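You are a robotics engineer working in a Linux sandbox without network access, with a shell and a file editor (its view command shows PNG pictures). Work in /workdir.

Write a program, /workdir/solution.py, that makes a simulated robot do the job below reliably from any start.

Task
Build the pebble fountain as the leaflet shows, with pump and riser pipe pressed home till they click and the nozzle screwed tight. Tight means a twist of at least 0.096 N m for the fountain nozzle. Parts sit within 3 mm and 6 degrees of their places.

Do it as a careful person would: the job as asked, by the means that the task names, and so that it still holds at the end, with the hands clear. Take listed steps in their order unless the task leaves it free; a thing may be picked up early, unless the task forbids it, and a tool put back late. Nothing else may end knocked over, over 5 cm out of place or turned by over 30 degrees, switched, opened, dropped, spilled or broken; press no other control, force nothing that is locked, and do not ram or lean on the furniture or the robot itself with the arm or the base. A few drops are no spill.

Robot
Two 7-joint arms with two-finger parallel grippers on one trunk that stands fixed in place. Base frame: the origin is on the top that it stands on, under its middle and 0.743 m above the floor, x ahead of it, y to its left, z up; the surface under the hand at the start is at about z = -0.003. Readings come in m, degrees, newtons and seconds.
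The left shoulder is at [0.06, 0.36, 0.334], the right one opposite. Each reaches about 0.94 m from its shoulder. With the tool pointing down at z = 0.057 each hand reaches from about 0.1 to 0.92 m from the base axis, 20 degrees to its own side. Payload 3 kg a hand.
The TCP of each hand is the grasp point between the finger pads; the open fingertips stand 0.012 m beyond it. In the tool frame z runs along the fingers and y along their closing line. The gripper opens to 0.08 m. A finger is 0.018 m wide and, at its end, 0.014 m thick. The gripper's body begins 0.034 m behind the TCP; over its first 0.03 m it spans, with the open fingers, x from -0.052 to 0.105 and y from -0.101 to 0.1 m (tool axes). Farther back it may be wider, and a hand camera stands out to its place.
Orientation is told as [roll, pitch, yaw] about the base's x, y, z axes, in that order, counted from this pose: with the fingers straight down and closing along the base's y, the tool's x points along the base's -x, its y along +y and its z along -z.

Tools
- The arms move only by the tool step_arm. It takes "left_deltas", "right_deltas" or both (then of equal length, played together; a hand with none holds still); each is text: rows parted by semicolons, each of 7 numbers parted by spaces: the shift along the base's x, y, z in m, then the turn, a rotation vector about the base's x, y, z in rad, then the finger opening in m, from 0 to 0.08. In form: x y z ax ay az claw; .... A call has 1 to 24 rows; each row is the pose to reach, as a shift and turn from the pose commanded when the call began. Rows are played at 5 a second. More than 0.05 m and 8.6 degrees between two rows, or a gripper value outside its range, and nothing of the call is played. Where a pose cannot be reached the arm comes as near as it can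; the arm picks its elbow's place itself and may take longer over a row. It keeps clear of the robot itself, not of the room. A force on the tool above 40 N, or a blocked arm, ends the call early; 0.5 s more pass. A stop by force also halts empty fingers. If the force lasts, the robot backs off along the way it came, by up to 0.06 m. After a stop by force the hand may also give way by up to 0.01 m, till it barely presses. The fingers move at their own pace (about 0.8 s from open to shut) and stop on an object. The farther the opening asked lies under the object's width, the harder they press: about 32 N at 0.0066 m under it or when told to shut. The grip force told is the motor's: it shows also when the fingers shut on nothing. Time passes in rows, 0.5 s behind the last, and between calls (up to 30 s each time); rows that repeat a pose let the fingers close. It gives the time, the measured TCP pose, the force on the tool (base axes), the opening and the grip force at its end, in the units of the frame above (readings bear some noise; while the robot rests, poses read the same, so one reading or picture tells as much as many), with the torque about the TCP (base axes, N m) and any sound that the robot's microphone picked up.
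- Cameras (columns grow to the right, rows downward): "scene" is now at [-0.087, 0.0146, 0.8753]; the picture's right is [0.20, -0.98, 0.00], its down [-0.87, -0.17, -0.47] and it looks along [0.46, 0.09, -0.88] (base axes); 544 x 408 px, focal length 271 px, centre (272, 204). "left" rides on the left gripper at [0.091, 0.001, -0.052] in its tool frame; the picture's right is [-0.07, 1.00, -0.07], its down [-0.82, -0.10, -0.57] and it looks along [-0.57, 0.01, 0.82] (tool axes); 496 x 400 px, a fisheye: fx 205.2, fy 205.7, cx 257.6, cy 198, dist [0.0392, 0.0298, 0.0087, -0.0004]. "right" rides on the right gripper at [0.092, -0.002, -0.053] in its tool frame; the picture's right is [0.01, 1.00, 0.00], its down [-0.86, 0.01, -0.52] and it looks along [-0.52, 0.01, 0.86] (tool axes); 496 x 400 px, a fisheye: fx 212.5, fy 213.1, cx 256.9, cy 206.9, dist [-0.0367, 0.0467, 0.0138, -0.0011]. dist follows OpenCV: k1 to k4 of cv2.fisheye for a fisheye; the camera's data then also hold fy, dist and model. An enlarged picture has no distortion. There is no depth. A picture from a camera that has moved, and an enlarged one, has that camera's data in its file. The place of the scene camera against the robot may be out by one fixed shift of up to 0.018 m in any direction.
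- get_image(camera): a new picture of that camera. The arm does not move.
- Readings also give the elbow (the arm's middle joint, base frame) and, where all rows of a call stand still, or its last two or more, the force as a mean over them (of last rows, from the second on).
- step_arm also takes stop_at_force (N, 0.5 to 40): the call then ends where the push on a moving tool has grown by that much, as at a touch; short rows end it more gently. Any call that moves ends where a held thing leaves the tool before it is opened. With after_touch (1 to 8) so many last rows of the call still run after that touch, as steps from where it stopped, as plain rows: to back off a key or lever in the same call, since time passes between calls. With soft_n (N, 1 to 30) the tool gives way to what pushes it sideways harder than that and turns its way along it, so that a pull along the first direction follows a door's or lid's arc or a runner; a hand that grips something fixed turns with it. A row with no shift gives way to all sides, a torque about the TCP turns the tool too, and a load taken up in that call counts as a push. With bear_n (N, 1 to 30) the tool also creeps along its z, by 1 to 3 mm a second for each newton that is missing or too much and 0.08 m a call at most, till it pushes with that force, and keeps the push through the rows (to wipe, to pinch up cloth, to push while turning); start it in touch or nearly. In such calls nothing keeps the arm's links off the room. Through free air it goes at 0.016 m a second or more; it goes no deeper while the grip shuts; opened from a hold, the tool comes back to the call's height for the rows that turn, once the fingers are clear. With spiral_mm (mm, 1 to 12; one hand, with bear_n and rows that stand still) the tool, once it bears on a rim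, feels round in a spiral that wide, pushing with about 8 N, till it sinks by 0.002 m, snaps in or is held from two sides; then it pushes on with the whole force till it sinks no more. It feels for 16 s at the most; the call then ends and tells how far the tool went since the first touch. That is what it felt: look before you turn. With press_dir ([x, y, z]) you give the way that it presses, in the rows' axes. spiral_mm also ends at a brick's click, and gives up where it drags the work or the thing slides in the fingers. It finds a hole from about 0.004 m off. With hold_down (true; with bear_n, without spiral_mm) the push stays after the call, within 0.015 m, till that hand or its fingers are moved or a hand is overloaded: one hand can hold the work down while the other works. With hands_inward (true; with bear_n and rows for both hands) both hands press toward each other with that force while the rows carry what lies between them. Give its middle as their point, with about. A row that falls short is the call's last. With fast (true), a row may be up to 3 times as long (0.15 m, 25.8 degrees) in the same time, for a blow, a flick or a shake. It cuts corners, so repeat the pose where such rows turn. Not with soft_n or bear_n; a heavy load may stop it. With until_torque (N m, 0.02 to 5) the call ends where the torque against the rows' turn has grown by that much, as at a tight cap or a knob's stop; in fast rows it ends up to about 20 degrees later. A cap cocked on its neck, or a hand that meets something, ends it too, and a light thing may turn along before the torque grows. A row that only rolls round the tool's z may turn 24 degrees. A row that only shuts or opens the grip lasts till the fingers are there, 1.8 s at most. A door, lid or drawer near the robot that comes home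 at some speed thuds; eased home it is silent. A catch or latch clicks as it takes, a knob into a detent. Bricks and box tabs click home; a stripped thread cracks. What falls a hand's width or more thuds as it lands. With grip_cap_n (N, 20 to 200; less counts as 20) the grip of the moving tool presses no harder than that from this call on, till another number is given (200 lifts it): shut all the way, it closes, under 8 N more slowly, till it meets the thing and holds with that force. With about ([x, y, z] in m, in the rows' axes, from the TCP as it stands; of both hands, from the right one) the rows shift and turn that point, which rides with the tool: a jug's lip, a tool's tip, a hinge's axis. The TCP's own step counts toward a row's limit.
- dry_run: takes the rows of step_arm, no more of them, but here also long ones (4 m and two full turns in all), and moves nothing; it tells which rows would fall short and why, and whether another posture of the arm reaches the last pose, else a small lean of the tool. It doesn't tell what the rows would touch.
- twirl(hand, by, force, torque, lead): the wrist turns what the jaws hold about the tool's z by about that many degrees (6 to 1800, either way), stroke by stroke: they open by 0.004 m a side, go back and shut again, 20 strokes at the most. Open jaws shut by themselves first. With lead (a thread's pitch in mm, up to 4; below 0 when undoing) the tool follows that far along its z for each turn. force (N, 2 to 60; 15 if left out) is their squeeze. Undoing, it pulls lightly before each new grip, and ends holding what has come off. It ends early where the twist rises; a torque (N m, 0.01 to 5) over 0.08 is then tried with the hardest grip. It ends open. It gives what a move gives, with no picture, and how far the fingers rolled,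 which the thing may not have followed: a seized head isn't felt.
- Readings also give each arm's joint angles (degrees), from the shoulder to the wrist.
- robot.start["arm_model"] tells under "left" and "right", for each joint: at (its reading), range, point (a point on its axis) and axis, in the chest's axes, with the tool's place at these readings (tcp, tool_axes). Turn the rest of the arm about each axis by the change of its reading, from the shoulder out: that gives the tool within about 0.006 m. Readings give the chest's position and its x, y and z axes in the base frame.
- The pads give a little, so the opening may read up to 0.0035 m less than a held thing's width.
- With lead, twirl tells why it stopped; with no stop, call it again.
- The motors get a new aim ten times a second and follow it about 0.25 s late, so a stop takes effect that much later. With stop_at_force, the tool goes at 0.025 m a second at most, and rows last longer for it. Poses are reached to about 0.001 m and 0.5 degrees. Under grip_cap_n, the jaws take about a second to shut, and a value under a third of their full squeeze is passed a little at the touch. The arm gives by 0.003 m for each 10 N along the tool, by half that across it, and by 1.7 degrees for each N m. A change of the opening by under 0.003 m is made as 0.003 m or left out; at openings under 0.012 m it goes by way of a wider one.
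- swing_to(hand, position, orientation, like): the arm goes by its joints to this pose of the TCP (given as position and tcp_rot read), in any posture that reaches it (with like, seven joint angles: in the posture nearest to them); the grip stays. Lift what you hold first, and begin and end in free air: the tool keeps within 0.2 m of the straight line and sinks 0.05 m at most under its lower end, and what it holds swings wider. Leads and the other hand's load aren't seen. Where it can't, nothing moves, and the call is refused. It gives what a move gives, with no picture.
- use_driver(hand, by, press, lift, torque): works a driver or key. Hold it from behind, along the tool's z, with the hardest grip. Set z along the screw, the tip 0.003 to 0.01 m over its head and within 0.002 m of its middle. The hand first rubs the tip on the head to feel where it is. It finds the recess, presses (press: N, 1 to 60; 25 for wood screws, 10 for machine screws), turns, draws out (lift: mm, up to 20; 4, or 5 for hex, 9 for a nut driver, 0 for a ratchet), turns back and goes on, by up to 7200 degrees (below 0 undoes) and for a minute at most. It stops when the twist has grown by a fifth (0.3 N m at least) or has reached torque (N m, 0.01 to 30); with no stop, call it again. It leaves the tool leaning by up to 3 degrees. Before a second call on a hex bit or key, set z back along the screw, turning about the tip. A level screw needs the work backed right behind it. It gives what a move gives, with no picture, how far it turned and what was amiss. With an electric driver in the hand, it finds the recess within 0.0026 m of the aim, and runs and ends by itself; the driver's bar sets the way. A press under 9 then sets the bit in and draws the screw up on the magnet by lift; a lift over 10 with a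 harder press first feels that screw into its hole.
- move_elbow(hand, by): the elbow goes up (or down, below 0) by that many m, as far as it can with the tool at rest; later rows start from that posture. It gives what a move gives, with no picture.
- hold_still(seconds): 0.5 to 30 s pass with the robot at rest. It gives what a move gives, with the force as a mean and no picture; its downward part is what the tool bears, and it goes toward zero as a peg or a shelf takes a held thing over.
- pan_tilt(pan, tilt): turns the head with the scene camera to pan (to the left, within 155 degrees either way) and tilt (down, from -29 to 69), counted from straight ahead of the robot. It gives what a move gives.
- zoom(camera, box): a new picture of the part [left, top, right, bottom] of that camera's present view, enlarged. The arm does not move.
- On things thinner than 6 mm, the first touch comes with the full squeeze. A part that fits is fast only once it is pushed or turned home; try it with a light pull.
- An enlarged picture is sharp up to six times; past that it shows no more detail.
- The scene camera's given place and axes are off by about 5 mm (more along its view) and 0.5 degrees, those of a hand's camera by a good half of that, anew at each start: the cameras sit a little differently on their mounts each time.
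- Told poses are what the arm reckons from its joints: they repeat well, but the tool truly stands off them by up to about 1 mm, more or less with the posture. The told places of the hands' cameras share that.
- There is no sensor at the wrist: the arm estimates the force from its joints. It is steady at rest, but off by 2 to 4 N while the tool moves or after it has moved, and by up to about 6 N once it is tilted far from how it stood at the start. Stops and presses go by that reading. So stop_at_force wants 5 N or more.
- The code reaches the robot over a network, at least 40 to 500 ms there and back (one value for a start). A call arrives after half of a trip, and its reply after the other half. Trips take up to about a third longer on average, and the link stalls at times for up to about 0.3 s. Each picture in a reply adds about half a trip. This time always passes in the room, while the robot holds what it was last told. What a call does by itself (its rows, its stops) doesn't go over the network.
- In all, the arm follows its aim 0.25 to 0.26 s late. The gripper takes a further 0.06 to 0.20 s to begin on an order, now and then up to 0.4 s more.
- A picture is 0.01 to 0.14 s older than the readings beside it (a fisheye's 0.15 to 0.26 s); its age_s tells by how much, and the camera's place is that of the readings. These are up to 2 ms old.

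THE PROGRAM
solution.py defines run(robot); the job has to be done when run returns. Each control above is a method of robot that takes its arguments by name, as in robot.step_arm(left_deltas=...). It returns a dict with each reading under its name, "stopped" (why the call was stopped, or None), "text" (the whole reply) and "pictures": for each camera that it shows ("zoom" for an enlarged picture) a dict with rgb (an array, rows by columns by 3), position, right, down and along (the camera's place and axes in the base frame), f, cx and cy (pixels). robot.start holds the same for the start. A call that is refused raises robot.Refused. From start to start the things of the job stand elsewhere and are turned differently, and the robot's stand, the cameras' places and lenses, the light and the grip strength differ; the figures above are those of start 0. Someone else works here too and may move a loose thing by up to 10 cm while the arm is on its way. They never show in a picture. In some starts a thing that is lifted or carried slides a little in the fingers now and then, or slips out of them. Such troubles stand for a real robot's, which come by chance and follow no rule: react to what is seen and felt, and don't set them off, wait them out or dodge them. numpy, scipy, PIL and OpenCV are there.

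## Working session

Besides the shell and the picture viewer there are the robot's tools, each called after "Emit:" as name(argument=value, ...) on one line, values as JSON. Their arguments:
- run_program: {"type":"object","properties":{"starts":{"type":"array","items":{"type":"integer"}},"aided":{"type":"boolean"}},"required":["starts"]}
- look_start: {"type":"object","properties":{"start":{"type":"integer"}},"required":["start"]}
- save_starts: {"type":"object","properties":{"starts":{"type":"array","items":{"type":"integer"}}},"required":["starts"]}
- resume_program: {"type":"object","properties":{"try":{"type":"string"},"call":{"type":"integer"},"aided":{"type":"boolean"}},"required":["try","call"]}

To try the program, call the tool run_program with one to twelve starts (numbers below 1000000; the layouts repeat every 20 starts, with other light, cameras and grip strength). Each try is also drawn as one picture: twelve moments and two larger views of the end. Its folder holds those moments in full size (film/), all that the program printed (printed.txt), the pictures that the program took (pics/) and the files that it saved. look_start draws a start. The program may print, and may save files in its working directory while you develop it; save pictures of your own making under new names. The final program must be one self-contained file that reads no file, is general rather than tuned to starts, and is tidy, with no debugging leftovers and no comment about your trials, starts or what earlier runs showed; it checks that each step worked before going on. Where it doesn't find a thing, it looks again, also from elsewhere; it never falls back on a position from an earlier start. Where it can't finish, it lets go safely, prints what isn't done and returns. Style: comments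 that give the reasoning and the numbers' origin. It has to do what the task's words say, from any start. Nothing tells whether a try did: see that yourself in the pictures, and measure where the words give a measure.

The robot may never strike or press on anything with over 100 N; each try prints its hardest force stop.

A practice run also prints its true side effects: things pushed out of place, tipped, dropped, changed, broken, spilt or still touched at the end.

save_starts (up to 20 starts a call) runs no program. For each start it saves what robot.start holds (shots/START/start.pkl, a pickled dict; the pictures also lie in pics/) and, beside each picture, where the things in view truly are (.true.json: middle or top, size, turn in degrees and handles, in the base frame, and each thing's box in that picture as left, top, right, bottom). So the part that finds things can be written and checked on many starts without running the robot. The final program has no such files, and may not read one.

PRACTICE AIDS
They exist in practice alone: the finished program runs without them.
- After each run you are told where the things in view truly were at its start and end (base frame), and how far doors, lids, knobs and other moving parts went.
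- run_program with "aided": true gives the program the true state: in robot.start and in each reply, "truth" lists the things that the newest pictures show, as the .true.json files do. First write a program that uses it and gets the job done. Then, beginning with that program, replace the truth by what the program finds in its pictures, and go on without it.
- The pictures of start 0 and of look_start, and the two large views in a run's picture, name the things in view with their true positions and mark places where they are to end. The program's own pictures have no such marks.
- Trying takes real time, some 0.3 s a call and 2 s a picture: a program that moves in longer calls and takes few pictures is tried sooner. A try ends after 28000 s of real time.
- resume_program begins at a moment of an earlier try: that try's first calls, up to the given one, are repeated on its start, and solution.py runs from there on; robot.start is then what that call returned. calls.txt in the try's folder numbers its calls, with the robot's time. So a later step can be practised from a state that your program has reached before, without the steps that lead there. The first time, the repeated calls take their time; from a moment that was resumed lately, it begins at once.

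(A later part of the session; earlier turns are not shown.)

```bash
cd /workdir && wc -l src/*.py && cat build.sh && cat src/60_plan.py
```

```text
   195 src/10_kin.py
    99 src/15_body.py
   101 src/20_cam.py
   176 src/30_fit.py
   108 src/40_parts.py
   198 src/50_find.py
   221 src/55_world.py
   262 src/60_plan.py
   201 src/70_arm.py
   498 src/80_job.py
  2059 total
#!/bin/sh
# build.sh final | build.sh ["python lines appended, e.g. RESUME=('029_start60',120);UNTIL=3;TRIES=1"]
cd /workdir
if [ "$1" = final ]; then cat src/*.py | grep -v '#DEV' > solution.py
else (echo "import os;os.environ['OPENBLAS_NUM_THREADS']='1'"; cat src/*.py dev.py; echo "$1") > solution.py; fi
python3 -c "compile(open('solution.py').read(),'s','exec')"


# ---------------------------------------------------------------- planning

PARKED = np.array([-35.0, -35, 0, 130, 0, 85, 0])  # folded up and swung outward, for either arm
AT_EASE = np.array([0.0, 20, 0, 120, 0, 60, -45])
HOVER = 0.09    # m above its work from where a hand takes its first look
PLAY = 0.004    # m between a part and each open finger
KEEP_OFF = 0.023  # m: dry runs show that the robot stops about so far from its own body
MOST_FALL = 0.012  # m that a part may be let fall on the mat, if the hand can go no lower
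NO_LOAD = np.zeros((0, 4))
YAWS = np.arange(0, 360, 15)

# Where a hand works: the tool's pose, the height above it at which swings end, and the postures up there.
Station = namedtuple("Station", "arm tool rise postures strain")
Move = namedtuple("Move", "cost arm part goal take")


@lru_cache(maxsize=None)
def hand_skin(opening_mm):
    """Points on the hand, and the room (m) to be left under each: only the fingers feel a touch."""
    palm, pads = skin(PALM, 0.008), skin(fingers(opening_mm / 1000), 0.005)
    return np.r_[palm, pads], np.r_[np.full(len(palm), 0.003), np.zeros(len(pads))]


def look_up(heights, step, points):
    cell = np.clip(np.rint((points[..., :2] - MAP_FROM) / step), 0, np.array(heights.shape) - 1).astype(int)
    return heights[cell[..., 0], cell[..., 1]]


def stamp(heights, cloud, margin):
    hull = cv2.convexHull(np.float32(cloud[:, :2]))
    grown = (hull + circle(margin, 0, 12)[:, :2] - MAP_FROM).reshape(-1, 2)
    corners = cv2.convexHull(np.int32(16 * grown[:, ::-1] / FINE))
    cv2.fillConvexPoly(heights, corners, cloud[:, 2].max() + 0.0005, shift=4)


def load_balls(part, tool):
    """Spheres round a held part, in the tool's frame."""
    points = apply(inverse(tool), skin(part.boxes(), 0.02))
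    return balls(list(0.025 * np.unique(np.rint(points / 0.025), axis=0)), 0.02)


def tips_height(tool):
    return apply(tool, rectangle(FINGER_HALF_WIDTH, 0, FINGER_TIP))[:, 2].min()


def width_across(part, tool):
    """How wide the part is where the fingers close on it."""
    cloud = np.concatenate([solid for solid in part.solids() if solid[:, 2].max() > tips_height(tool)]) - tool[:3, 3]
    contour = along_loop(cloud[cv2.convexHull(np.float32(1000 * cloud[:, :2]), returnPoints=False)[:, 0]], 100, UP)[0]
    closing = tool[:3, 1]
    return np.ptp(contour[abs(contour @ np.cross(closing, UP)) < FINGER_HALF_WIDTH + 0.002] @ closing)


def opening_for(part, tool):
    return max(0.028, width_across(part, tool) + 2 * PLAY)


def grip_on(part, yaw, lean):
    """The tool's pose with the fingers' lowest edge at the part's grip height, beside its middle."""
    a = np.radians(abs(lean))
    height = part.kind.grip * part.scale / 1000 + FINGER_TIP * np.cos(a) + FINGER_HALF_WIDTH * np.sin(a)
    # 3 mm toward the wrist at full lean: that centres the pads' lowest corners, and the pipe passes the palm.
    return part.T @ upright([0, 0, 0], yaw) @ pose([0.003 * lean / 45, 0, height], tool_axes(0, lean))


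def equivalents(thing):
    """All poses in which a part looks as it does in this one."""
    return [thing.T @ upright([0, 0, 0], yaw) for yaw in YAWS if yaw % (thing.kind.period or 1) == 0]


class Planner:
    """Plans against a map of heights, so a hand that is clear at its work is clear all the way up."""

    def __init__(self, world, arms, leave_out=None, berth=0.01):
        self.world, self.arms = world, arms
        self.floors, self.known = {}, {}
        ratio = round(COARSE / FINE)
        rough = world.surroundings()
        rough = np.maximum(rough, cv2.dilate(rough * (rough > 0.05), disc(berth / COARSE)))
        self.heights = np.float32(world.table + look_up(rough, COARSE, map_cells(FINE, 0)))
        if world.basin:
            stamp(self.heights, world.basin.solids()[0], 0.002)
            for hollow in HOLLOWS:
                stamp(self.heights, apply(world.basin.T, hollow * world.scale / 1000), 0)
        # Loose things have only been seen from afar, to about 5 mm.
        solids = [(solid[:, 2].max(), solid, margin)
                  for things, margin in ((world.built(), 0.0015), ([world.board] + world.loose, 0.004))
                  for thing in things if thing not in (None, leave_out) for solid in thing.solids()]
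        for leaflet, share in product(world.leaflets, np.linspace(0, 1, 60)):  # a ramp, with its prop behind
            back, half, top = LEAFLET_FACE[3] * leaflet.scale / 1000
            stair = apply(leaflet.T, rectangle(back, half, share * top, (1 + share) * back))
            solids.append((stair[0, 2], stair, 0.004 + 0.008 * share))
        tops = np.full_like(self.heights, world.table)
        for _, solid, margin in sorted(solids, key=first):
            stamp(tops, solid, margin)
        self.heights = np.maximum(self.heights, tops)
        self.coarse = cv2.dilate(self.heights, np.ones((ratio, ratio), np.uint8))[::ratio, ::ratio]

    def lift_needed(self, tool, opening):
        """How far the hand has to stay above this pose."""
        key = round(1000 * opening), tuple(np.round(tool, 4).ravel())
            points, room = hand_skin(key[0])
            points = apply(tool, points)
            self.known[key] = max(0.0, np.max(look_up(self.heights, FINE, points) + room - points[:, 2]))

    def passes(self, part):
        """Whether a carried part is 8 mm above all that is under it."""
        points = skin(part.boxes(), 0.008)
        return np.all(points[:, 2] > look_up(self.heights, FINE, points) + 0.008)

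    def sunk(self, spheres):
        """How far each sphere of each posture would have to rise to keep about 15 mm off all on the map."""
        depths = -spheres[..., 2]
        sizes = np.rint((spheres[:1, :, 3].ravel() + 0.015) / COARSE).astype(int)
        for size in set(sizes):
            if size not in self.floors:
                steps = np.arange(-size, size + 1)
                bowl = COARSE * np.sqrt(np.maximum(size**2 - steps**2 - steps[:, None]**2, 0))
                self.floors[size] = ndimage.grey_dilation(self.coarse, footprint=disc(size), structure=bowl)
            depths[:, sizes == size] += look_up(self.floors[size], COARSE, spheres[:, sizes == size])
        return depths

    def aloft(self, spheres):
        return np.all(self.sunk(spheres) < 0, 1)

    def margins(self, arm, q, load=None):
        """For each posture: whether it keeps off the room, and what it has to spare to its joints' ends and the robot.

        Without `load`, the hand may be down at its work."""
        T, upper, fore = arm_balls(arm.kinematics, q)
        hand = hand_balls(T, NO_LOAD if load is None else load)
        links = np.concatenate([upper, fore], 1)
        gaps = np.c_[gap(links, arm.neighbours), gap(hand, arm.stand), gap(fore, arm.stand), gap(hand, upper)]
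        spare = np.c_[(arm.kinematics.slack(q) - 4) / 200, gap(hand, arm.neighbours), gaps - KEEP_OFF]
        return self.aloft(links) & (load is None or self.aloft(hand)), spare

    def rise_needed(self, tool, least, load):
        """How far straight up the hand has to go before it may swing."""
        spheres = hand_balls(tool[None], load, 0.01)
        over_all = self.world.table + TALLEST + spheres[..., 3] - spheres[..., 2]  # no height helps with the wall
        return max(least, np.minimum(self.sunk(spheres), over_all).max() + 0.005)

    def station(self, arm, tool, least=HOVER, load=NO_LOAD):
        """The postures from which this arm can go straight down to a pose; None if there are none."""
        key = arm, round(least, 3), len(load) > 0, tuple(np.round(tool, 3).ravel())
            kinematics, rise = arm.kinematics, self.rise_needed(tool, least, load)
            q = kinematics.postures(tool)
            strain = np.zeros(len(q))
            for lift, carrying in ((0, None), (rise / 2, None), (rise / 2, load)):
                q = np.nan_to_num(kinematics.follow(q, lift * UP), nan=999)
                clear, spare = self.margins(arm, q, carrying)
                clear &= np.all(spare > 0, 1)
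                q, strain = q[clear], np.maximum(strain[clear], kinematics.strain(q[clear], AT_EASE))
            strain += np.minimum(abs(q - arm.q).max(1) / 40, 1) + abs(q - arm.q).sum(1) / 1000
            strain += 4 * sum(np.allclose(tool[:2], T[:2], atol=[0.3] * 3 + [0.03]) for T in arm.failures)
            self.known[key] = Station(arm, tool, rise, q[np.argsort(strain)[:8]], strain.min()) if len(q) else None

    def route(self, arm, goals, load, rng, direct):
        """Postures to pass, on straight lines in joint space, from the present one to one of the goals."""
        # An arm that already stands too near something in the room gets 10 degrees to come clear.
        clear_now, spare_now = self.margins(arm, arm.q[None], load)
        excused, least = 0 if clear_now[0] else 5, np.minimum(spare_now - 0.003, 0)

        def passable(path):
            legs = [np.linspace(a, b, 2 + int(abs(b - a).max() / 2))[1:] for a, b in zip(path, path[1:])]
            clear, spare = self.margins(arm, np.concatenate(legs), load)
            return clear[excused:].all() and np.all(spare > least)

        def raised(q, by):
            up = arm.kinematics.follow(q, by * UP)[0]
            return up if np.isfinite(up).all() else q

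        for k in range(0 if direct else 16, 400):
            goal, by = goals[k // 4 % len(goals)], 0.1 * (k % 4)
            path = [arm.q, raised(arm.q, by), raised(goal, by), goal] if by else [arm.q, goal]
            if k >= 16:
                middle = (path[len(path) // 2 - 1] + path[len(path) // 2]) / 2
                path.insert(len(path) // 2, middle + rng.random() * (PARKED - middle) + rng.normal(0, 15, 7))
            if passable(path):
                for skip in range(len(path) - 2, 0, -1):
                    if direct and passable([path[skip - 1], path[skip + 1]]):
                        del path[skip]
                return path[1:]
        raise Trouble(f"the {arm.hand} arm finds no clear way")

    def grips(self, part, lean, skew, step):
        """Ways to take the part, each with its opening and its drawback; up to `skew` degrees off square."""
        for yaw in np.arange(0, 360, step):
            askew, grip = abs(wrap(yaw, part.kind.whole.grip_period)), grip_on(part.whole, yaw, lean)
            # On a part that lies on its side, only some of them come from above with the fingers level.
            if askew <= skew and abs(grip[2, 1]) < 0.06 and grip[2, 2] < -0.6:
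                opening = opening_for(part, grip)
                higher = self.lift_needed(grip, opening)
                if opening <= WIDEST and higher <= np.ptp(part.solids()[0][:, 2]) / 4:
                    yield shifted(grip, higher * UP), opening, askew / 10 + 200 * higher

    def delivery(self, arm, tool, opening, load, most_drop=0.0, clearance=0.0):
        """The station for letting go of a part, as near above this pose as the hand fits."""
        drop = self.lift_needed(tool, opening)
        if drop > most_drop + 0.0005:
            return None
        station = self.station(arm, shifted(tool, drop * UP), clearance - drop + 0.05, load)
        return station and station._replace(strain=station.strain + 50 * drop)

    def transfer(self, part, goals, leans, skew=0, step=15, **limits):
        """The easiest way for one hand to bring a part to one of some poses."""
        best = None
        for rank, lean in enumerate(leans):
            if best and best.cost < 6 + rank:  # easy enough: the later leans are second choices
                break
            for grip, opening, drawback in self.grips(part, lean, skew, step):
                load = load_balls(part, grip)
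                for arm in self.arms:
                    take = self.station(arm, grip)
                    for goal in goals if take else ():
                        leave = self.delivery(arm, goal @ inverse(part.whole.T) @ grip, opening, load, **limits)
                        if leave and (not best or take.strain + leave.strain + drawback + rank < best.cost):
                            best = Move(take.strain + leave.strain + drawback + rank, arm, part, goal, take)
        return best

    def free_spots(self, part):
        """Places on the bare mat where a part can be put down, the roomiest and handiest first."""
        cells = map_cells(COARSE, self.world.table)
        bare = self.coarse < self.world.table + 0.001
        for x, y, radius in ROBOT_FEET:
            bare &= np.linalg.norm(cells[..., :2] - [x, y], axis=2) > radius
        room = COARSE * ndimage.distance_transform_edt(bare & self.world.bare)
        merit = np.minimum(room, 0.12) - 0.1 * np.linalg.norm(cells[..., :2] - [0.4, 0], axis=2)
        merit[room < part.kind.radius / 1000 + 0.005] = -np.inf
        while np.isfinite(merit.max()):
            spot = cells.reshape(-1, 3)[merit.argmax()]
            yield spot
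            merit[np.linalg.norm(cells - spot, axis=2) < 0.05] = -np.inf

    def limits(self, seat):
        """How far the part may drop into its seat, and from how high above it has to come."""
        entry = max(thing.top for thing in [self.world.basin] + self.world.built() if thing.overlaps(seat))
        return dict(most_drop=seat.kind.drop / 1000, clearance=entry - seat.place[2])

    def fitting(self, part, seat):
        """A move that brings the part straight to its seat."""
        return self.transfer(part, equivalents(seat), part.kind.leans, **self.limits(seat))

    def staging(self, part, seat):
        """A move that lays the part where, and as, a hand can take it to its seat."""
        kind = part.kind.whole
        skew = 90 if kind.period == 360 else 0  # a pebble has no flat sides that would turn it square
        leans, drop = ((0, 10, -10, 20, -20, 30, 45), 0) if kind is part.kind else (part.kind.leans, MOST_FALL)
        for step, spot in product((15, 5), islice(self.free_spots(part), 6)):
            for yaw in (0, 90, 45, -45, -90, 135, -135, 180)[:8 * kind.period // 360 or 1]:
                staged = Thing(kind, upright(spot, yaw_of(seat.T) + yaw), part.scale)
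                move = self.fitting(staged, seat) and self.transfer(
                    part, equivalents(staged), leans, skew, step, most_drop=drop)
                if move:
                    return move
        return None
```

```bash
cd /workdir && cat src/70_arm.py
```

```text
# ---------------------------------------------------------------- moving and looking

TOUCH = 6       # N: the least push that the arms tell from their own noise
EMPTY = 0.004   # m: fingers that are shut further than this hold nothing
CREEP = 0.0015  # m a row; a stop comes 0.25 s late, which at this pace adds only some 6 N


class Arm:
    """One arm. Its moves count from the measured pose, so each makes up for what the last one fell short."""

    def __init__(self, rig, hand):
        self.rig, self.hand = rig, hand
        self.kinematics = Kinematics(rig.readings, hand)
        self.stand = stand_balls(self.kinematics.shoulder)
        self.neighbours = None          # spheres round the post and the other arm, which is parked
        self.opening = WIDEST
        self.lens = Picture(rig.readings["pictures"][hand], self.tool @ SIGHT)
        self.held = None                # the part in the fingers, in the tool's frame
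        self.failures = []              # poses at which something went wrong

    def reading(self, name):
        return self.rig.readings[f"{self.hand}_{name}"]

    @property
    def tool(self):
        turned = Rotation.from_euler("xyz", self.reading("tcp_rot"), degrees=True).as_matrix()
        return pose(self.reading("position"), turned @ FINGERS_DOWN)

    @property
    def q(self):
        return np.array(self.reading("joint angles"))

    @property
    def width(self):
        return self.reading("gripper_width")

    @property
    def load(self):
        return load_balls(self.held, np.eye(4)) if self.held else NO_LOAD

    def part(self, tool):
        return self.held.at(tool @ self.held.T)

    def boxes(self):
        _, upper, fore = arm_balls(self.kinematics, self.q)
        return cubes(np.r_[upper[0], fore[0], self.stand]) + self.hand_boxes(self.tool)

    def hand_boxes(self, tool):
        return [tool @ B for B in PALM + fingers(self.width)]

    def view_from(self, tool):
        """What the hand's camera would have in view from a pose."""
        view = copy(self.lens)
        view.carrier, view.screens = tool @ SIGHT, self.hand_boxes(tool)
        view.remount(self.rig.world.mounts[self.hand])
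        return view

    def picture(self, around=None, screens=()):
        """A new picture, enlarged to the points `around` if there are any."""
        box = None if around is None else self.view_from(self.tool).frame(around)
        return self.rig.picture(self.hand, box, self.tool @ SIGHT, screens)

    def do(self, control, **arguments):
        stopped = self.rig.do(control, **arguments)
        if self.held and self.width < EMPTY:
            kind, self.held = self.held.kind, None
            self.rig.world.fallen.add(kind)
            raise Trouble(f"the {kind.name} slipped out of the fingers")
        return stopped

    def play(self, poses, **how):
        """Go through some poses, one a row; tells whether the hand got to the last."""
        start = self.tool
        rows = [[*(T - start)[:3, 3], *rotvec(T[:3, :3] @ start[:3, :3].T), self.opening] for T in poses]
        text = "; ".join(" ".join(f"{value:.5f}" for value in row) for row in rows)
        stopped = self.do("step_arm", **{self.hand + "_deltas": text}, **how)
        return not stopped and np.linalg.norm((poses[-1] - self.tool)[:3, 3]) < 0.005

    def glide(self, T, step=0.025, rest=0, **how):
        """Go straight to a pose at `step` m a row, then stay for `rest` rows."""
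        start = self.tool
        shift, twist = (T - start)[:3, 3], rotvec(T[:3, :3] @ start[:3, :3].T)
        count = 1 + int(max(np.linalg.norm(shift) / step, np.linalg.norm(twist) / 0.1))
        poses = [pose(start[:3, 3] + share * shift, from_rotvec(share * twist) @ start[:3, :3])
                 for share in np.arange(1, count + 1) / count] + [T] * rest
        return all(self.play(poses[k:k + 24], **how) for k in range(0, len(poses), 24))

    def move(self, T, **how):
        """A glide through free air. It ends at rest, since pictures are a quarter of a second old."""
        if not self.glide(T, rest=3, **how) and (self.rig.readings["stopped"] or not self.glide(T, rest=3, **how)):
            self.failures.append(T)
            raise Trouble(f"the {self.hand} hand fell short: {self.rig.readings['stopped']}")

    def rise(self, by):
        self.move(shifted(self.tool, by * UP), step=0.01)

    def above(self, T):
        return (self.tool - T)[2, 3]

    def jaws(self, opening):
        self.opening = opening
        self.play([self.tool] * 6)

    def push(self, force):
        """Press straight down with that force, then ease off.

        The arm gives by 0.4 mm a newton. Aiming no deeper keeps the palm off a part that slides in the fingers."""
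        self.glide(shifted(self.tool, -(0.002 + 0.0004 * force) * UP), 0.0007, stop_at_force=force)
        for _ in range(8):
            if self.reading("contact_force")[2] > TOUCH:
                self.play([shifted(self.tool, 0.002 * UP)])

    def swing(self, q):
        """Go by the joints, in legs short enough that the tool's path stays nearly straight."""
        path = self.kinematics.forward(np.linspace(self.q, q, 15))[0]
        places, T = path[:, :3, 3], path[-1]
        bulge = np.linalg.norm(places - np.linspace(places[0], places[-1], 15), axis=1).max()
        if bulge > 0.12 or places[[0, -1], 2].min() - places[:, 2].min() > 0.03:
            self.swing((self.q + q) / 2)
            self.swing(q)
        else:
            self.swing_to(T, q)

    def swing_to(self, T, like):
        angles = Rotation.from_matrix(T[:3, :3] @ FINGERS_DOWN).as_euler("xyz", degrees=True)
        stopped = self.do("swing_to", hand=self.hand, position=T[:3, 3].tolist(), orientation=angles.tolist(),
                          like=like.tolist())
        if stopped or abs(self.q - like).max() > 25:
            raise Trouble(f"the {self.hand} arm did not swing as planned: {stopped}")

    def withdraw(self, planner, least=0.0):
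        """Rise straight up until the hand is free to swing."""
        rise = planner.rise_needed(self.tool, least, self.load)
        if rise > 0.007:
            self.glide(shifted(self.tool, rise * UP))

    def travel(self, planner, goals):
        """Swing to one of some postures. If that fails, start higher up and go another way."""
        held = self.held
        for attempt in range(5):
            self.withdraw(planner, 0.08 * (attempt > 0 and self.tool[2, 3] < 0.4))
            try:
                for q in planner.route(self, goals, self.load, self.rig.random, direct=attempt < 2):
                    self.swing(q)
                return
            except Trouble:
                if attempt == 4 or held is not self.held:
                    raise

    def park(self, planner):
        if abs(self.q - PARKED).max() > 10:
            self.travel(planner, [PARKED])

    def visit(self, planner, station):
        """Come to rest above a station, with the other arm out of the way."""
        for other in self.rig.arms:
            if other is not self:
                other.park(planner)
        held = self.held
        try:
            self.travel(planner, station.postures)
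        except Trouble:
            if held is self.held:
                self.failures.append(station.tool)
            raise
        self.move(shifted(station.tool, station.rise * UP))


class Rig:
    """The robot, with its latest readings."""

    def __init__(self, robot, world):
        self.robot, self.world, self.readings = robot, world, robot.start
        self.random = np.random.default_rng(0)
        self.clicks = 0
        self.arms = [Arm(self, hand) for hand in HANDS]
        for arm, other in (self.arms, self.arms[::-1]):
            T, upper, fore = arm_balls(other.kinematics, PARKED)
            parked = np.r_[other.stand, upper[0], fore[0], hand_balls(T, NO_LOAD)[0]]
            arm.neighbours = np.r_[POST_BALLS, parked + [0, 0, 0, KEEP_OFF]]

    def do(self, control, **arguments):
        """Call a control; returns why it stopped early, if it did."""
        try:
            self.readings = getattr(self.robot, control)(**arguments)
        except self.robot.Refused as refusal:
            raise Trouble(f"{control} was refused: {refusal}") from None
        self.clicks += any(word in str(self.readings.get("heard")) for word in ("snap", "click"))
        return self.readings["stopped"]

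    def picture(self, camera, box=None, carrier=None, screens=()):
        if box is None:
            data = self.robot.get_image(camera=camera)["pictures"][camera]
        else:
            data = self.robot.zoom(camera=camera, box=box)["pictures"]["zoom"]
        body = cubes(POST_BALLS[:-1]) + [B for arm in self.arms for B in arm.boxes()]
        picture = Picture(data, carrier, self.world.mounts[camera], body, box is None)
        picture.screens += [B for thing in screens for B in thing.boxes()]
        return picture
```

```bash
cd /workdir && cat src/80_job.py
```

```text
# ---------------------------------------------------------------- the job

TRIES = 6
TIGHT = (0.125, 0.125, 0.125, 0.125, 0.11, 0.1)  # N m, call by call; 0.096 is asked, and the pads slip at about 0.19
# Where to try next (mm in the tool's level axes) when a part meets the rim of its seat. The camera
# looks along x, so that is where it judges worst.
PECKS = ((0, 0), (0, 0), (1.2, 0), (-1.2, 0), (0, 1.2), (0, -1.2), (2.4, 0), (-2.4, 0))


def surround(thing, margin):
    """Points round a thing, for an enlarged picture of it."""
    return (skin(thing.boxes(), 0.03)[:, None] + rectangle(margin, margin, 0)).reshape(-1, 3)


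def easiest(stations, purpose):
    station = min(filter(None, stations), key=lambda station: station.strain, default=None)
    if not station:
        raise Trouble(f"there is no way to {purpose}")
    return station


def nearest_turn(seat, yaw):
    """The seat's pose, turned as near to `yaw` as the part's symmetry allows."""
    period = seat.kind.period
    return upright(seat.place, yaw + (wrap(yaw_of(seat.T) - yaw, period) if period else 0))


class Job:
    def __init__(self, robot):
        self.world = World()
        self.rig = Rig(robot, self.world)
        self.arms = self.rig.arms
        self.mat = {}  # its tone, for each camera
        self.calibrated = False

    def planner(self, leave_out=None):
        # Until the cameras are calibrated, the map may be out by 0.03 m.
        return Planner(self.world, self.arms, leave_out, berth=0.01 if self.calibrated else 0.04)

    # ---- getting to know the table

    def raise_arms(self):
        """Fold both arms up before anything is known: straight up and back, over all that a table holds."""
        for arm in self.arms:
            x, y, z = arm.tool[:3, 3]
            arm.glide(pose([min(x, 0.5), y, max(z, 0.42)], arm.tool[:3, :3]), step=0.04)
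        for arm in self.arms:
            arm.swing(PARKED)

    def mark_ground(self, camera, pictures, anew=False):
        if anew or camera not in self.mat:
            self.mat[camera] = mat_tone(pictures[0], self.world.table)
        for picture in pictures:
            picture.tints, picture.bare = against(tones(picture), self.mat[camera], MAT_SPREAD)
        return pictures

    def scene_pictures(self):
        self.rig.do("pan_tilt", pan=0, tilt=66)
        whole = self.rig.picture("scene")
        tiles = [self.rig.picture("scene", whole.frame(rectangle(0.26, 0.24, 0) + [x, y, 0]))
                 for x in (0.17, 0.62) for y in (-0.6, -0.2, 0.2, 0.6)]
        return self.mark_ground("scene", [whole] + tiles, anew=True)

    def look_at(self, arm, planner, point, distance, lean, yaws=YAWS[::2]):
        """Point a hand's camera at something from about that far; tells whether it could."""
        tools = [pose(rotation=tool_axes(yaw, lean)) for yaw in yaws]
        stations = [planner.station(arm, shifted(T, point - apply(T @ arm.lens.bracket, distance * UP)), 0) for T in tools]
        for station in sorted(filter(None, stations), key=lambda station: station.strain + 30 * station.rise)[:3]:
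            try:
                arm.visit(planner, station)
                return True
            except Trouble:
                continue
        return False

    def sight_fingertips(self, arm):
        """The fingertips tell how the camera is shifted on its mount, and how it is rolled."""
        pictures = [arm.picture(apply(arm.tool, slab(0.014, 0.012, -0.008, 0.018, y=y))) for y in (-0.043, 0.043)]
        found, steps = [], np.linspace(-0.009, 0.009, 7)
        for shift in sorted(product(steps, steps, steps[1::2]), key=np.linalg.norm):
            for picture in pictures:
                picture.screens = []
                picture.remount(pose(shift))
            fit = Fit(fingertips(arm.width), pictures, arm.tool, 1, doubt(mount=(3, 0, 0.4)), 2)
            found.append((fit.closeness, pictures[0].mount))
            if fit.closeness > 0.68:  # laid on the wrong edges, it reaches about 0.45
                break
        self.world.mounts[arm.hand] = max(found, key=first)[1]

    def calibrate(self, arm):
        """Views of the basin from all round give the camera's true aim, the table's height and the kit's size."""
        world, planner, pictures = self.world, self.planner(), []
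        if not self.look_at(arm, planner, world.basin.place, 0.3, 35):
            raise Trouble(f"the {arm.hand} hand cannot look at the basin")
        self.sight_fingertips(arm)
        basin = world.spot_basin(self.mark_ground(arm.hand, [arm.picture()]), BASIN_SCALES)
        for view in range(4):
            if view == 0 or self.look_at(arm, planner, basin.place, 0.22, 0, 120 * view + np.arange(-30, 31, 15)):
                pictures += [arm.picture(surround(basin, 0.015)), arm.picture(basin.place + circle(0.07, 0.015))]
        sigma = doubt(across=10, height=5, yaw=3, size=2, mount=(0.3, 0.3, 0))
        fit = Fit(BASIN.shape, pictures[::2], basin.T, basin.scale, sigma, 8)
        for picture in pictures:
            picture.remount(pictures[0].mount)
        fit = Fit(BASIN.shape + BAYS, pictures, fit.T, fit.scale, sigma, 2)
        record(fit, 'calibrate'); print('  mount', 1000 * pictures[0].mount[:3, 3], file=LOG)  #DEV
        if len(pictures) < 4 or fit.support < 0.3:
            raise Trouble("the basin does not look as it should")
        world.mounts[arm.hand] = pictures[0].mount
        return fit

    def survey(self):
        """Look over the whole table, with the head and with each hand from two places that vary."""
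        world = self.world
        if world.basin:
            planner = self.planner()
            for arm in self.arms:
                arm.park(planner)
        else:
            self.raise_arms()
        pictures = self.scene_pictures()
        if not self.calibrated:
            world.map_clutter(pictures[:1])
            world.basin = world.spot_basin(pictures[:1], BASIN_SCALES)
            world.map_clutter(pictures[:1])
            a, b = (self.calibrate(arm) for arm in self.arms)
            world.basin = Thing(BASIN, upright((a.T + b.T)[:3, 3] / 2, yaw_of(a.T + b.T)), (a.scale + b.scale) / 2)
            world.line_up_scene(pictures)
            self.calibrated = True
        planner = self.planner()
        for arm, spot in product(self.arms[::-1], ([0.45, 0.2], [0.3, 0.58])):
            x, y = spot + self.rig.random.uniform(-0.05, 0.05, 2)
            below = np.array([x, np.copysign(y, arm.stand[0, 1]), 0])
            if self.look_at(arm, planner, below, 0.5, 35):
                pictures += self.mark_ground(arm.hand, [arm.picture(), arm.picture(below + circle(0.25, 0))], anew=True)
        world.take_stock(pictures)

    def check_neighbours(self, arm):
        """Bare mat where a thing near the hand should be means that the map is out of date."""
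        picture = self.mark_ground(arm.hand, [arm.picture()])[0]
        for thing in self.world.loose + [self.world.basin]:
            body = thing.solids()[0]
            core = (body + body.mean(0)) / 2
            if np.linalg.norm(thing.place - arm.tool[:3, 3]) < 0.3:
                if np.mean(picture.marked(core, picture.bare) & picture.shows(core)) > 0.5:
                    raise Trouble(f"the {thing.kind.name} is no longer where it was")

    # ---- taking a part

    def plan(self, seat, parts):
        """The best next move toward filling a seat with one of these parts, and whether it does so."""
        planners = [self.planner(leave_out=part) for part in parts]
        for way in (Planner.fitting, Planner.staging):
            moves = [move for move in (way(*pair, seat) for pair in zip(planners, parts)) if move]
            if moves:
                return min(moves, key=lambda move: move.cost + 10 * (move.part.quality < SURE)), way is Planner.fitting
        self.world.mistaken.clear()
        self.world.fallen.add(seat.kind)
        raise Trouble(f"no {seat.kind.name} " + ("can be reached" if parts else "is to be seen"))

    def examine(self, arm, part):
        """Settle from close by that the part is what it seemed, and just how it lies."""
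        world, whole, fits = self.world, part.kind.whole, []
        picture = arm.picture(surround(part, 0.015), [world.basin] + world.built())
        for kind in [whole] + whole.sides * (whole in world.fallen):
            turned, tipped = bool(kind.period), kind is not whole
            guess = match_near(kind.shape, part, picture, 12, turned * (8 if kind is part.kind else kind.period // 2))
            fit = best_fit(kind, [picture], [guess], part.scale, doubt(3, 0.5 + 3 * tipped, yaw=3 * turned), 2)
            fits.append((fit.closeness, fit, kind))
        _, fit, part.kind = max(fits, key=first)
        record(fit, 'examine%d' % ([whole] + whole.sides).index(part.kind))  #DEV
        if fit.support < 0.3:
            world.mistaken.append(part)
            raise Trouble(f"the {whole.name} is not where it seemed to be")
        part.T, part.quality = pose([*fit.T[:2, 3], part.place[2]], fit.T[:3, :3]), CLOSE_UP

    def take(self, move):
        """Come down on a part, shut the fingers, see how it lies between them, and lift it."""
        arm, part, grip = move.arm, move.part, move.take.tool
        kind = part.kind
        arm.opening = opening_for(part, grip)
        arm.move(shifted(grip, arm.above(grip) * UP))
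        arm.move(shifted(grip, (part.top - tips_height(grip) + 0.012) * UP))
        if not arm.glide(grip, 0.003, stop_at_force=TOUCH) and arm.above(grip) > 0.003:
            arm.failures.append(grip)
            raise Trouble(f"the fingers met something beside the {kind.name}")
        arm.jaws(0)
        narrowest = np.ptp(kind.solids[kind is PIPE][:, :2], axis=0).min() * part.scale / 1000
        if not narrowest - 0.004 < arm.width < width_across(part, grip) + 0.002:
            arm.jaws(opening_for(part, grip))
            raise Trouble(f"the fingers did not close on the {kind.name}")
        # The jaws centre the part, and turn one that lay askew.
        picture, turned = arm.picture(surround(part, 0.006)), bool(kind.period)
        askew = abs(wrap(yaw_of(grip) - yaw_of(part.T), kind.grip_period))
        guesses = [part.T, match_near(kind.shape, part, picture, 3 + askew / 10, round(askew) * turned)]
        sigma = doubt(2, 0.8, kind.whole is PIPE, 2 * turned, size=0.4)
        fit = closest(Fit(kind.shape, [picture], T, part.scale, sigma, 2) for T in guesses)
        record(fit, 'take')  #DEV
        arm.held = Thing(kind, inverse(arm.tool) @ fit.T, fit.scale).whole
        self.world.loose.remove(part)
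        arm.rise(0.04)

    def check_hold(self, arm):
        """See whether the part still lies in the fingers as it did. It may have slid down, or turned between the pads."""
        part, kind = arm.part(arm.tool), arm.held.kind
        picture, turned = arm.picture(surround(part, 0.01)), bool(kind.period)
        fit = Fit(kind.shape, [picture], part.T, part.scale, doubt(1, 0.3, kind is PIPE, turned), 1)
        pivots = [arm.tool @ pose(rotation=turn([0, 1, 0], angle)) @ arm.held.T for angle in (0, -7, 7)]
        slid = closest(Fit(kind.shape, [picture], shifted(T, -down * UP), part.scale, doubt(2, 2, 2, 2 * turned), 2)
                       for T in pivots for down in np.arange(0, part.top - tips_height(arm.tool), 0.004)[:9])
        if slid.closeness > fit.closeness + 0.08:  # its further freedoms alone gain up to that
            fit = slid
        print(f"  hold {kind.name}: sup {fit.support:.2f} clo {fit.closeness:.2f} slid {fit is slid} {slid.closeness:.2f} by {1000 * (fit.T - part.T)[:3, 3]} {np.degrees(rotvec(fit.T[:3, :3] @ part.T[:3, :3].T))}", file=LOG); record(fit, 'hold')  #DEV
        if fit.support < 0.25:
            raise Trouble(f"the {kind.name} has shifted in the fingers")
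        arm.held.T = inverse(arm.tool) @ fit.T

    def feel_down(self, arm, home, depth, end):
        """Go down to `end` above a pose, most slowly from `depth` on; returns how far above it the hand got.

        The joints stick a little, so it goes in legs, each of which takes out the last one's error."""
        arm.move(shifted(home, arm.above(home) * UP))
        for height, step in ((depth + 0.01, 0.005), (depth + 0.003, 0.004), (max(end, depth - 0.014), CREEP),
                             (end + 0.004, 0.004), (end, CREEP)):
            if height < arm.above(home) - 0.0007:
                if not arm.glide(shifted(home, height * UP), step, stop_at_force=TOUCH):
                    break
        return arm.above(home)

    def let_go(self, arm):
        part = arm.part(arm.tool)
        arm.held = None
        arm.jaws(min(WIDEST, max(arm.width + 2 * PLAY, 0.028)))
        return part

    def lay_down(self, arm, goals):
        """Set the held part on the table in one of these poses."""
        planner, opening = self.planner(), arm.width + 2 * PLAY
        stations = (planner.delivery(arm, T @ inverse(arm.held.T), opening, arm.load, MOST_FALL + 0.004) for T in goals)
        station = easiest(islice(filter(None, stations), 12), f"put the {arm.held.kind.name} down")
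        arm.visit(planner, station)
        arm.move(shifted(station.tool, 0.045 * UP))
        self.feel_down(arm, station.tool, 0.006, -0.002)
        part = self.let_go(arm)
        self.world.loose.append(Thing(part.kind, upright([*part.place[:2], self.world.table], yaw_of(part.T)),
                                      self.world.scale, SURE + 0.01))
        arm.rise(0.05)

    # ---- fitting it

    def landmark(self, seat):
        """The thing that a part goes onto, its edges that show where, and the mouth of the seat."""
        world = self.world
        under = [thing for thing in world.built() if np.linalg.norm((thing.place - seat.place)[:2]) < 0.01]
        if under:
            thing = max(under, key=lambda thing: thing.top)
            return thing, PIPE_TIP if thing.kind is PIPE else thing.kind.shape, thing.top
        if seat.kind is CUP:
            return world.fitted(DECK), DECK.shape, seat.place[2] + SHALLOW[CUP]
        return world.basin, BAYS, seat.place[2] + 0.008

    def measure_seat(self, arm, planner, seat):
        """Where the seat is for this hand: seen past the held part from two sides, in the posture that will fit it."""
        basin, (thing, shape, mouth) = self.world.basin, self.landmark(seat)
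        others = [other for other in self.world.built() if not np.allclose(other.T, thing.T)]
        above = shifted(nearest_turn(seat, yaw_of(arm.part(arm.tool).T)) @ inverse(arm.held.T),
                        (planner.limits(seat)["clearance"] + 0.015) * UP)
        spot = np.r_[seat.place[:2], mouth]
        views = []
        # The deck fits the basin to half a degree, so it is moved aside till the basin's rim shows as well.
        radii = (0.12, 0.14) if seat.kind is DECK else (0.03, 0.045, 0.06, 0.08, 0.1)
        for offset in np.concatenate([circle(radius, 0, 12) for radius in radii]):
            tool = shifted(above, offset)
            view = arm.view_from(tool)
            view.screens += arm.part(tool).boxes()
            shown = view.shows(spot + circle(0.012 if thing.kind is PIPE else 0.028, 0, 24)).mean()
            if planner.can_sidestep(arm, above, offset):
                views.append((shown - 3 * np.linalg.norm(offset), offset))
        pair = max(combinations(views, 2), default=[(0, 0 * UP)],
                   key=lambda pair: pair[0][0] + pair[1][0] + min(0.6, 10 * np.linalg.norm(pair[0][1] - pair[1][1])))
        pictures, wide = [], []
        arm.move(above)
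        for _, offset in pair:
            arm.move(shifted(above, offset))
            radius = {PIPE: 0.02, BASIN: 0.06, DECK: 0.075}.get(thing.kind, 0.04)
            pictures.append(arm.picture(spot + circle(radius, 0), others + [arm.part(arm.tool)]))
            if seat.kind is DECK:
                wide.append(arm.picture(surround(basin, 0.01), [arm.part(arm.tool)]))
        guesses = [thing.T] + [match_near(shape, thing, picture, 6) for picture in pictures]
        sigma = doubt(across=3, height=1, yaw=2 * (thing.kind is BASIN))
        fit = closest(Fit(shape, pictures, T, thing.scale, sigma, 1.5) for T in guesses)
        record(fit, 'seat')  #DEV
        if fit.support < 0.3:
            raise Trouble(f"the seat of the {seat.kind.name} is not where it was")
        correction = fit.T @ inverse(thing.T)
        turned = Fit(BASIN.shape, wide, basin.T, basin.scale, doubt(2, 1, yaw=1), 2).moved[5] if wide else 0
        return seat.at(correction @ seat.T @ upright([0, 0, 0], turned)), apply(correction, spot)[2]

    def insert(self, arm, seat):
        """Bring the held part down into its seat, or onto the pipe as far as the hand can follow."""
        kind, planner, opening = seat.kind, self.planner(), arm.width + 2 * PLAY
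        limits = planner.limits(seat)
        limits["most_drop"] += 0.004
        arm.visit(planner, easiest((planner.delivery(arm, T @ inverse(arm.held.T), opening, arm.load, **limits)
                                    for T in equivalents(seat)), f"fit the {kind.name} as it is held"))
        for peck in PECKS:
            self.check_hold(arm)
            found, mouth = self.measure_seat(arm, planner, seat)
            yaw = yaw_of(arm.part(arm.tool).T)
            home = nearest_turn(found, yaw) @ inverse(arm.held.T)
            home = shifted(home, turn(UP, yaw_of(home)) @ [*peck, 0] / 1000)
            depth, short = mouth - found.place[2], 0.0
            if kind in SHALLOW:
                # It enters by less than the cameras can tell, so it first feels the mouth's height beside the seat.
                depth = self.feel_down(arm, shifted(home, 0.0075 * home[:3, 1]), depth, depth - 0.005)
                short = depth - SHALLOW[kind]
                arm.rise(0.012)
            elif kind.drop:
                short = planner.lift_needed(nearest_turn(seat, yaw) @ inverse(arm.held.T), opening)
            left = self.feel_down(arm, home, depth, short - 0.0015 * (not kind.drop))
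            print(f"  in {kind.name}: left {1000 * left:.1f} short {1000 * short:.1f} depth {1000 * depth:.1f} off {1000 * (found.place - seat.place)} err {1000 * (arm.tool - home)[:2, 3]} {np.degrees(rotvec(arm.tool[:3, :3] @ home[:3, :3].T))}", file=LOG)  #DEV
            if left < short + min(0.004, 0.55 * (depth - short)):
                return
            arm.rise(max(0, limits["clearance"] - left) + 0.02)
        raise Trouble(f"the {kind.name} does not go into its seat")

    def press_home(self, arm, seat, clicks_before):
        """Push fits take up to 25 N. That is about all the pads can hold, so last they bear on the part's shoulder."""
        for k, force in enumerate((18, 30, 33, 33)):
            if self.rig.clicks > clicks_before:
                break
            if k == 2:
                self.let_go(arm)
                arm.rise(seat.solids()[-1][:, 2].min() + 0.004 - tips_height(arm.tool))
                arm.jaws(0)
                arm.held = seat.at(inverse(arm.tool) @ seat.T)
            arm.push(force)
        if self.rig.clicks == clicks_before:
            raise Trouble(f"the {seat.kind.name} did not click")

    def fill(self, seat):
        """Do one step of the leaflet."""
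        world = self.world
        parts = [part for part in world.loose if part.kind.whole is seat.kind]
        for _ in range(8):
            move, direct = self.plan(seat, parts)
            arm, part, planner, grip = move.arm, move.part, self.planner(leave_out=move.part), move.take.tool
            parts = [part]
            if part.quality < CLOSE_UP or not np.allclose(arm.tool[:2], grip[:2], atol=[0.15] * 3 + [0.025]):
                arm.opening = WIDEST
                arm.visit(planner, move.take)
                self.check_neighbours(arm)
                arm.move(shifted(grip, max(HOVER, planner.lift_needed(grip, WIDEST) + 0.02) * UP))
                self.examine(arm, part)
                continue
            self.take(move)
            if direct:
                break
            self.lay_down(arm, equivalents(seat.at(move.goal)))
            parts = world.loose[-1:]
        else:
            raise Trouble(f"no hand gets a good hold of the {seat.kind.name}")
        clicks = self.rig.clicks
        self.insert(arm, seat)
        if seat.kind in (PUMP, PIPE):
            self.press_home(arm, seat, clicks)
        self.let_go(arm)
        world.done += 1
        arm.rise(0.05)

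    # ---- finishing a step

    def tighten(self, seat):
        """Screw the nozzle down from above until the twist is reached."""
        planner, pipe = self.planner(), self.world.fitted(PIPE)
        nozzle = seat.at(upright([*seat.place[:2], pipe.top - SHALLOW[NOZZLE]]))
        station = easiest((planner.station(arm, grip_on(nozzle, yaw, 0), 0.03) for arm in self.arms for yaw in YAWS),
                          "turn the nozzle")
        arm = station.arm
        arm.opening = opening_for(nozzle, station.tool)
        arm.visit(planner, station)
        picture = arm.picture(surround(nozzle, 0.015))
        guesses = [match_near(NOZZLE.shape, thing, picture, 6) for thing in (nozzle, seat)]
        fit = best_fit(NOZZLE, [picture], guesses, nozzle.scale, doubt(3, 1), 2)
        record(fit, 'tighten')  #DEV
        if fit.support < 0.3:
            self.world.take_back()
            raise Trouble("the nozzle did not stay on the pipe")
        grip = shifted(station.tool, fit.T[:3, 3] - nozzle.place)
        self.feel_down(arm, grip, 0.003, 0)
        for torque in TIGHT:
            stopped = self.rig.do("twirl", hand=arm.hand, by=720, force=20, torque=torque, lead=NOZZLE_PITCH)
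            if stopped:
                break
        arm.opening, sunk = arm.width, -arm.above(station.tool)
        arm.rise(0.04)
        if "torque asked" not in str(stopped) or sunk < 0.003:
            raise Trouble(f"the nozzle is not tight: {stopped}")

    def measure_lie(self, seat):
        """How far a part on the pipe stands above its seat (mm), and how far it is turned from it."""
        basin, planner = self.world.basin, self.planner()
        for arm in sorted(self.arms, key=lambda arm: np.linalg.norm(arm.tool[:3, 3] - seat.place)):
            if self.look_at(arm, planner, seat.place, 0.3, 35):
                picture = arm.picture(surround(basin, 0.01), [self.world.fitted(PIPE)])
                base = Fit(BASIN.shape, [picture], basin.T, basin.scale, doubt(2, 2, yaw=1), 3).T
                seat = seat.at(base @ inverse(basin.T) @ seat.T)
                if seat.kind is not DECK:
                    picture = arm.picture(surround(seat, 0.02), [self.world.fitted(PIPE)])
                guesses = [match_near(seat.kind.shape, seat.at(shifted(seat.T, up * UP)), picture, 2, turned)
                           for up, turned in ((0, 0), (0, 40), (0.005, 4), (0.01, 4))]
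                fit = closest(Fit(seat.kind.shape, [picture], T, seat.scale, doubt(2, 3, yaw=3), 2) for T in guesses)
                record(fit, 'lie'); print(f"  in lie {1000 * (fit.T - seat.T)[:3, 3]} {wrap(yaw_of(fit.T) - yaw_of(seat.T), 360):.2f}", file=LOG)  #DEV
                if fit.support > 0.3:
                    return 1000 * (fit.T - seat.T)[2, 3], wrap(yaw_of(fit.T) - yaw_of(seat.T), 360)
        raise Trouble(f"the {seat.kind.name} is not to be seen on the pipe")

    def drag_round(self, part, end, turns):
        """Turn a part on the pipe through some angles, with the shut fingers resting on one of its ends."""
        planner = self.planner()
        body = part.kind.solids[0] * part.scale / 1000
        spot = apply(part.T, [0.72 * end * body[:, 0].max(), 0, body[:, 2].max()])
        tools = (pose(spot, tool_axes(yaw, lean)) for lean in (0, -25, 45, 60) for yaw in YAWS[::2])
        tools = [shifted(T, (spot[2] - tips_height(T)) * UP) for T in tools]
        station = easiest((planner.station(arm, T, 0.03) for T in tools for arm in self.arms
                           if all(planner.lift_needed(shifted(T, by), 0) < 0.002 for by in circle(0.005, 0, 6))),
                          f"turn the {part.kind.name}")
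        arm = station.arm
        arm.opening = 0
        arm.visit(planner, station)
        self.feel_down(arm, station.tool, 0.006, -0.006)
        resting = shifted(arm.tool, -0.0015 * UP)  # about 4 N
        angles = np.interp(np.linspace(-0.3, len(turns), 20), np.arange(len(turns) + 1), [0, *turns])
        arm.play([part.T @ upright([0, 0, 0], angle) @ inverse(part.T) @ resting for angle in angles])
        arm.rise(0.04)

    def true_up(self, seat):
        """See that the deck has sunk into the basin, or that a pebble points the right way; else help it."""
        for end in (1, -1, 1, -1, 0):
            high, askew = self.measure_lie(seat)
            if high < 4 and abs(askew) < 3:
                return
            if end:
                part = seat.at(seat.T @ upright([0, 0, high / 1000], askew))
                self.drag_round(part, end, np.array([0, 1.5, -1.5, 0] if seat.kind is DECK else [0]) - askew)
        raise Trouble(f"the {seat.kind.name} does not sit right")

    def finish(self, seat):
        if seat.kind is NOZZLE:
            self.tighten(seat)
        elif seat.kind.drop and seat.kind.period:
            self.true_up(seat)

    # ---- all of it

    def free_hands(self):
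        for arm in self.arms:
            if arm.held:
                self.world.fallen.add(arm.held.kind)
                spots = self.planner().free_spots(arm.held)
                self.lay_down(arm, (upright(spot, yaw) for spot in spots for yaw in YAWS[::2]))

    def build(self):
        """Go through the steps. After any trouble, look over the whole table again."""
        world, surveyed, tries = self.world, False, 0
        while world.checked < len(STEPS) and tries < TRIES:
            try:
                if not surveyed:
                    self.free_hands()
                    self.survey()
                    surveyed = True
                seat = world.seated(STEPS[world.checked])
                if world.done == world.checked:
                    self.fill(seat)
                self.finish(seat)
                world.checked, tries = world.done, 0
            except Trouble as trouble:
                print(trouble)
                print('!!', trouble, file=LOG)  #DEV
                surveyed, tries = False, tries + 1

    def stand_clear(self):
        for arm, _ in product(self.arms, range(3)):
            try:
                self.free_hands()
                arm.park(self.planner())
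            except Trouble as trouble:
                print(trouble)


def run(robot):
    job = Job(robot)
    job.build()
    if job.world.basin:
        job.stand_clear()
    undone = [step[0].name for step in STEPS[job.world.checked:]]
    print("Not done: " + ", ".join(undone) if undone else "The fountain is built.")
```

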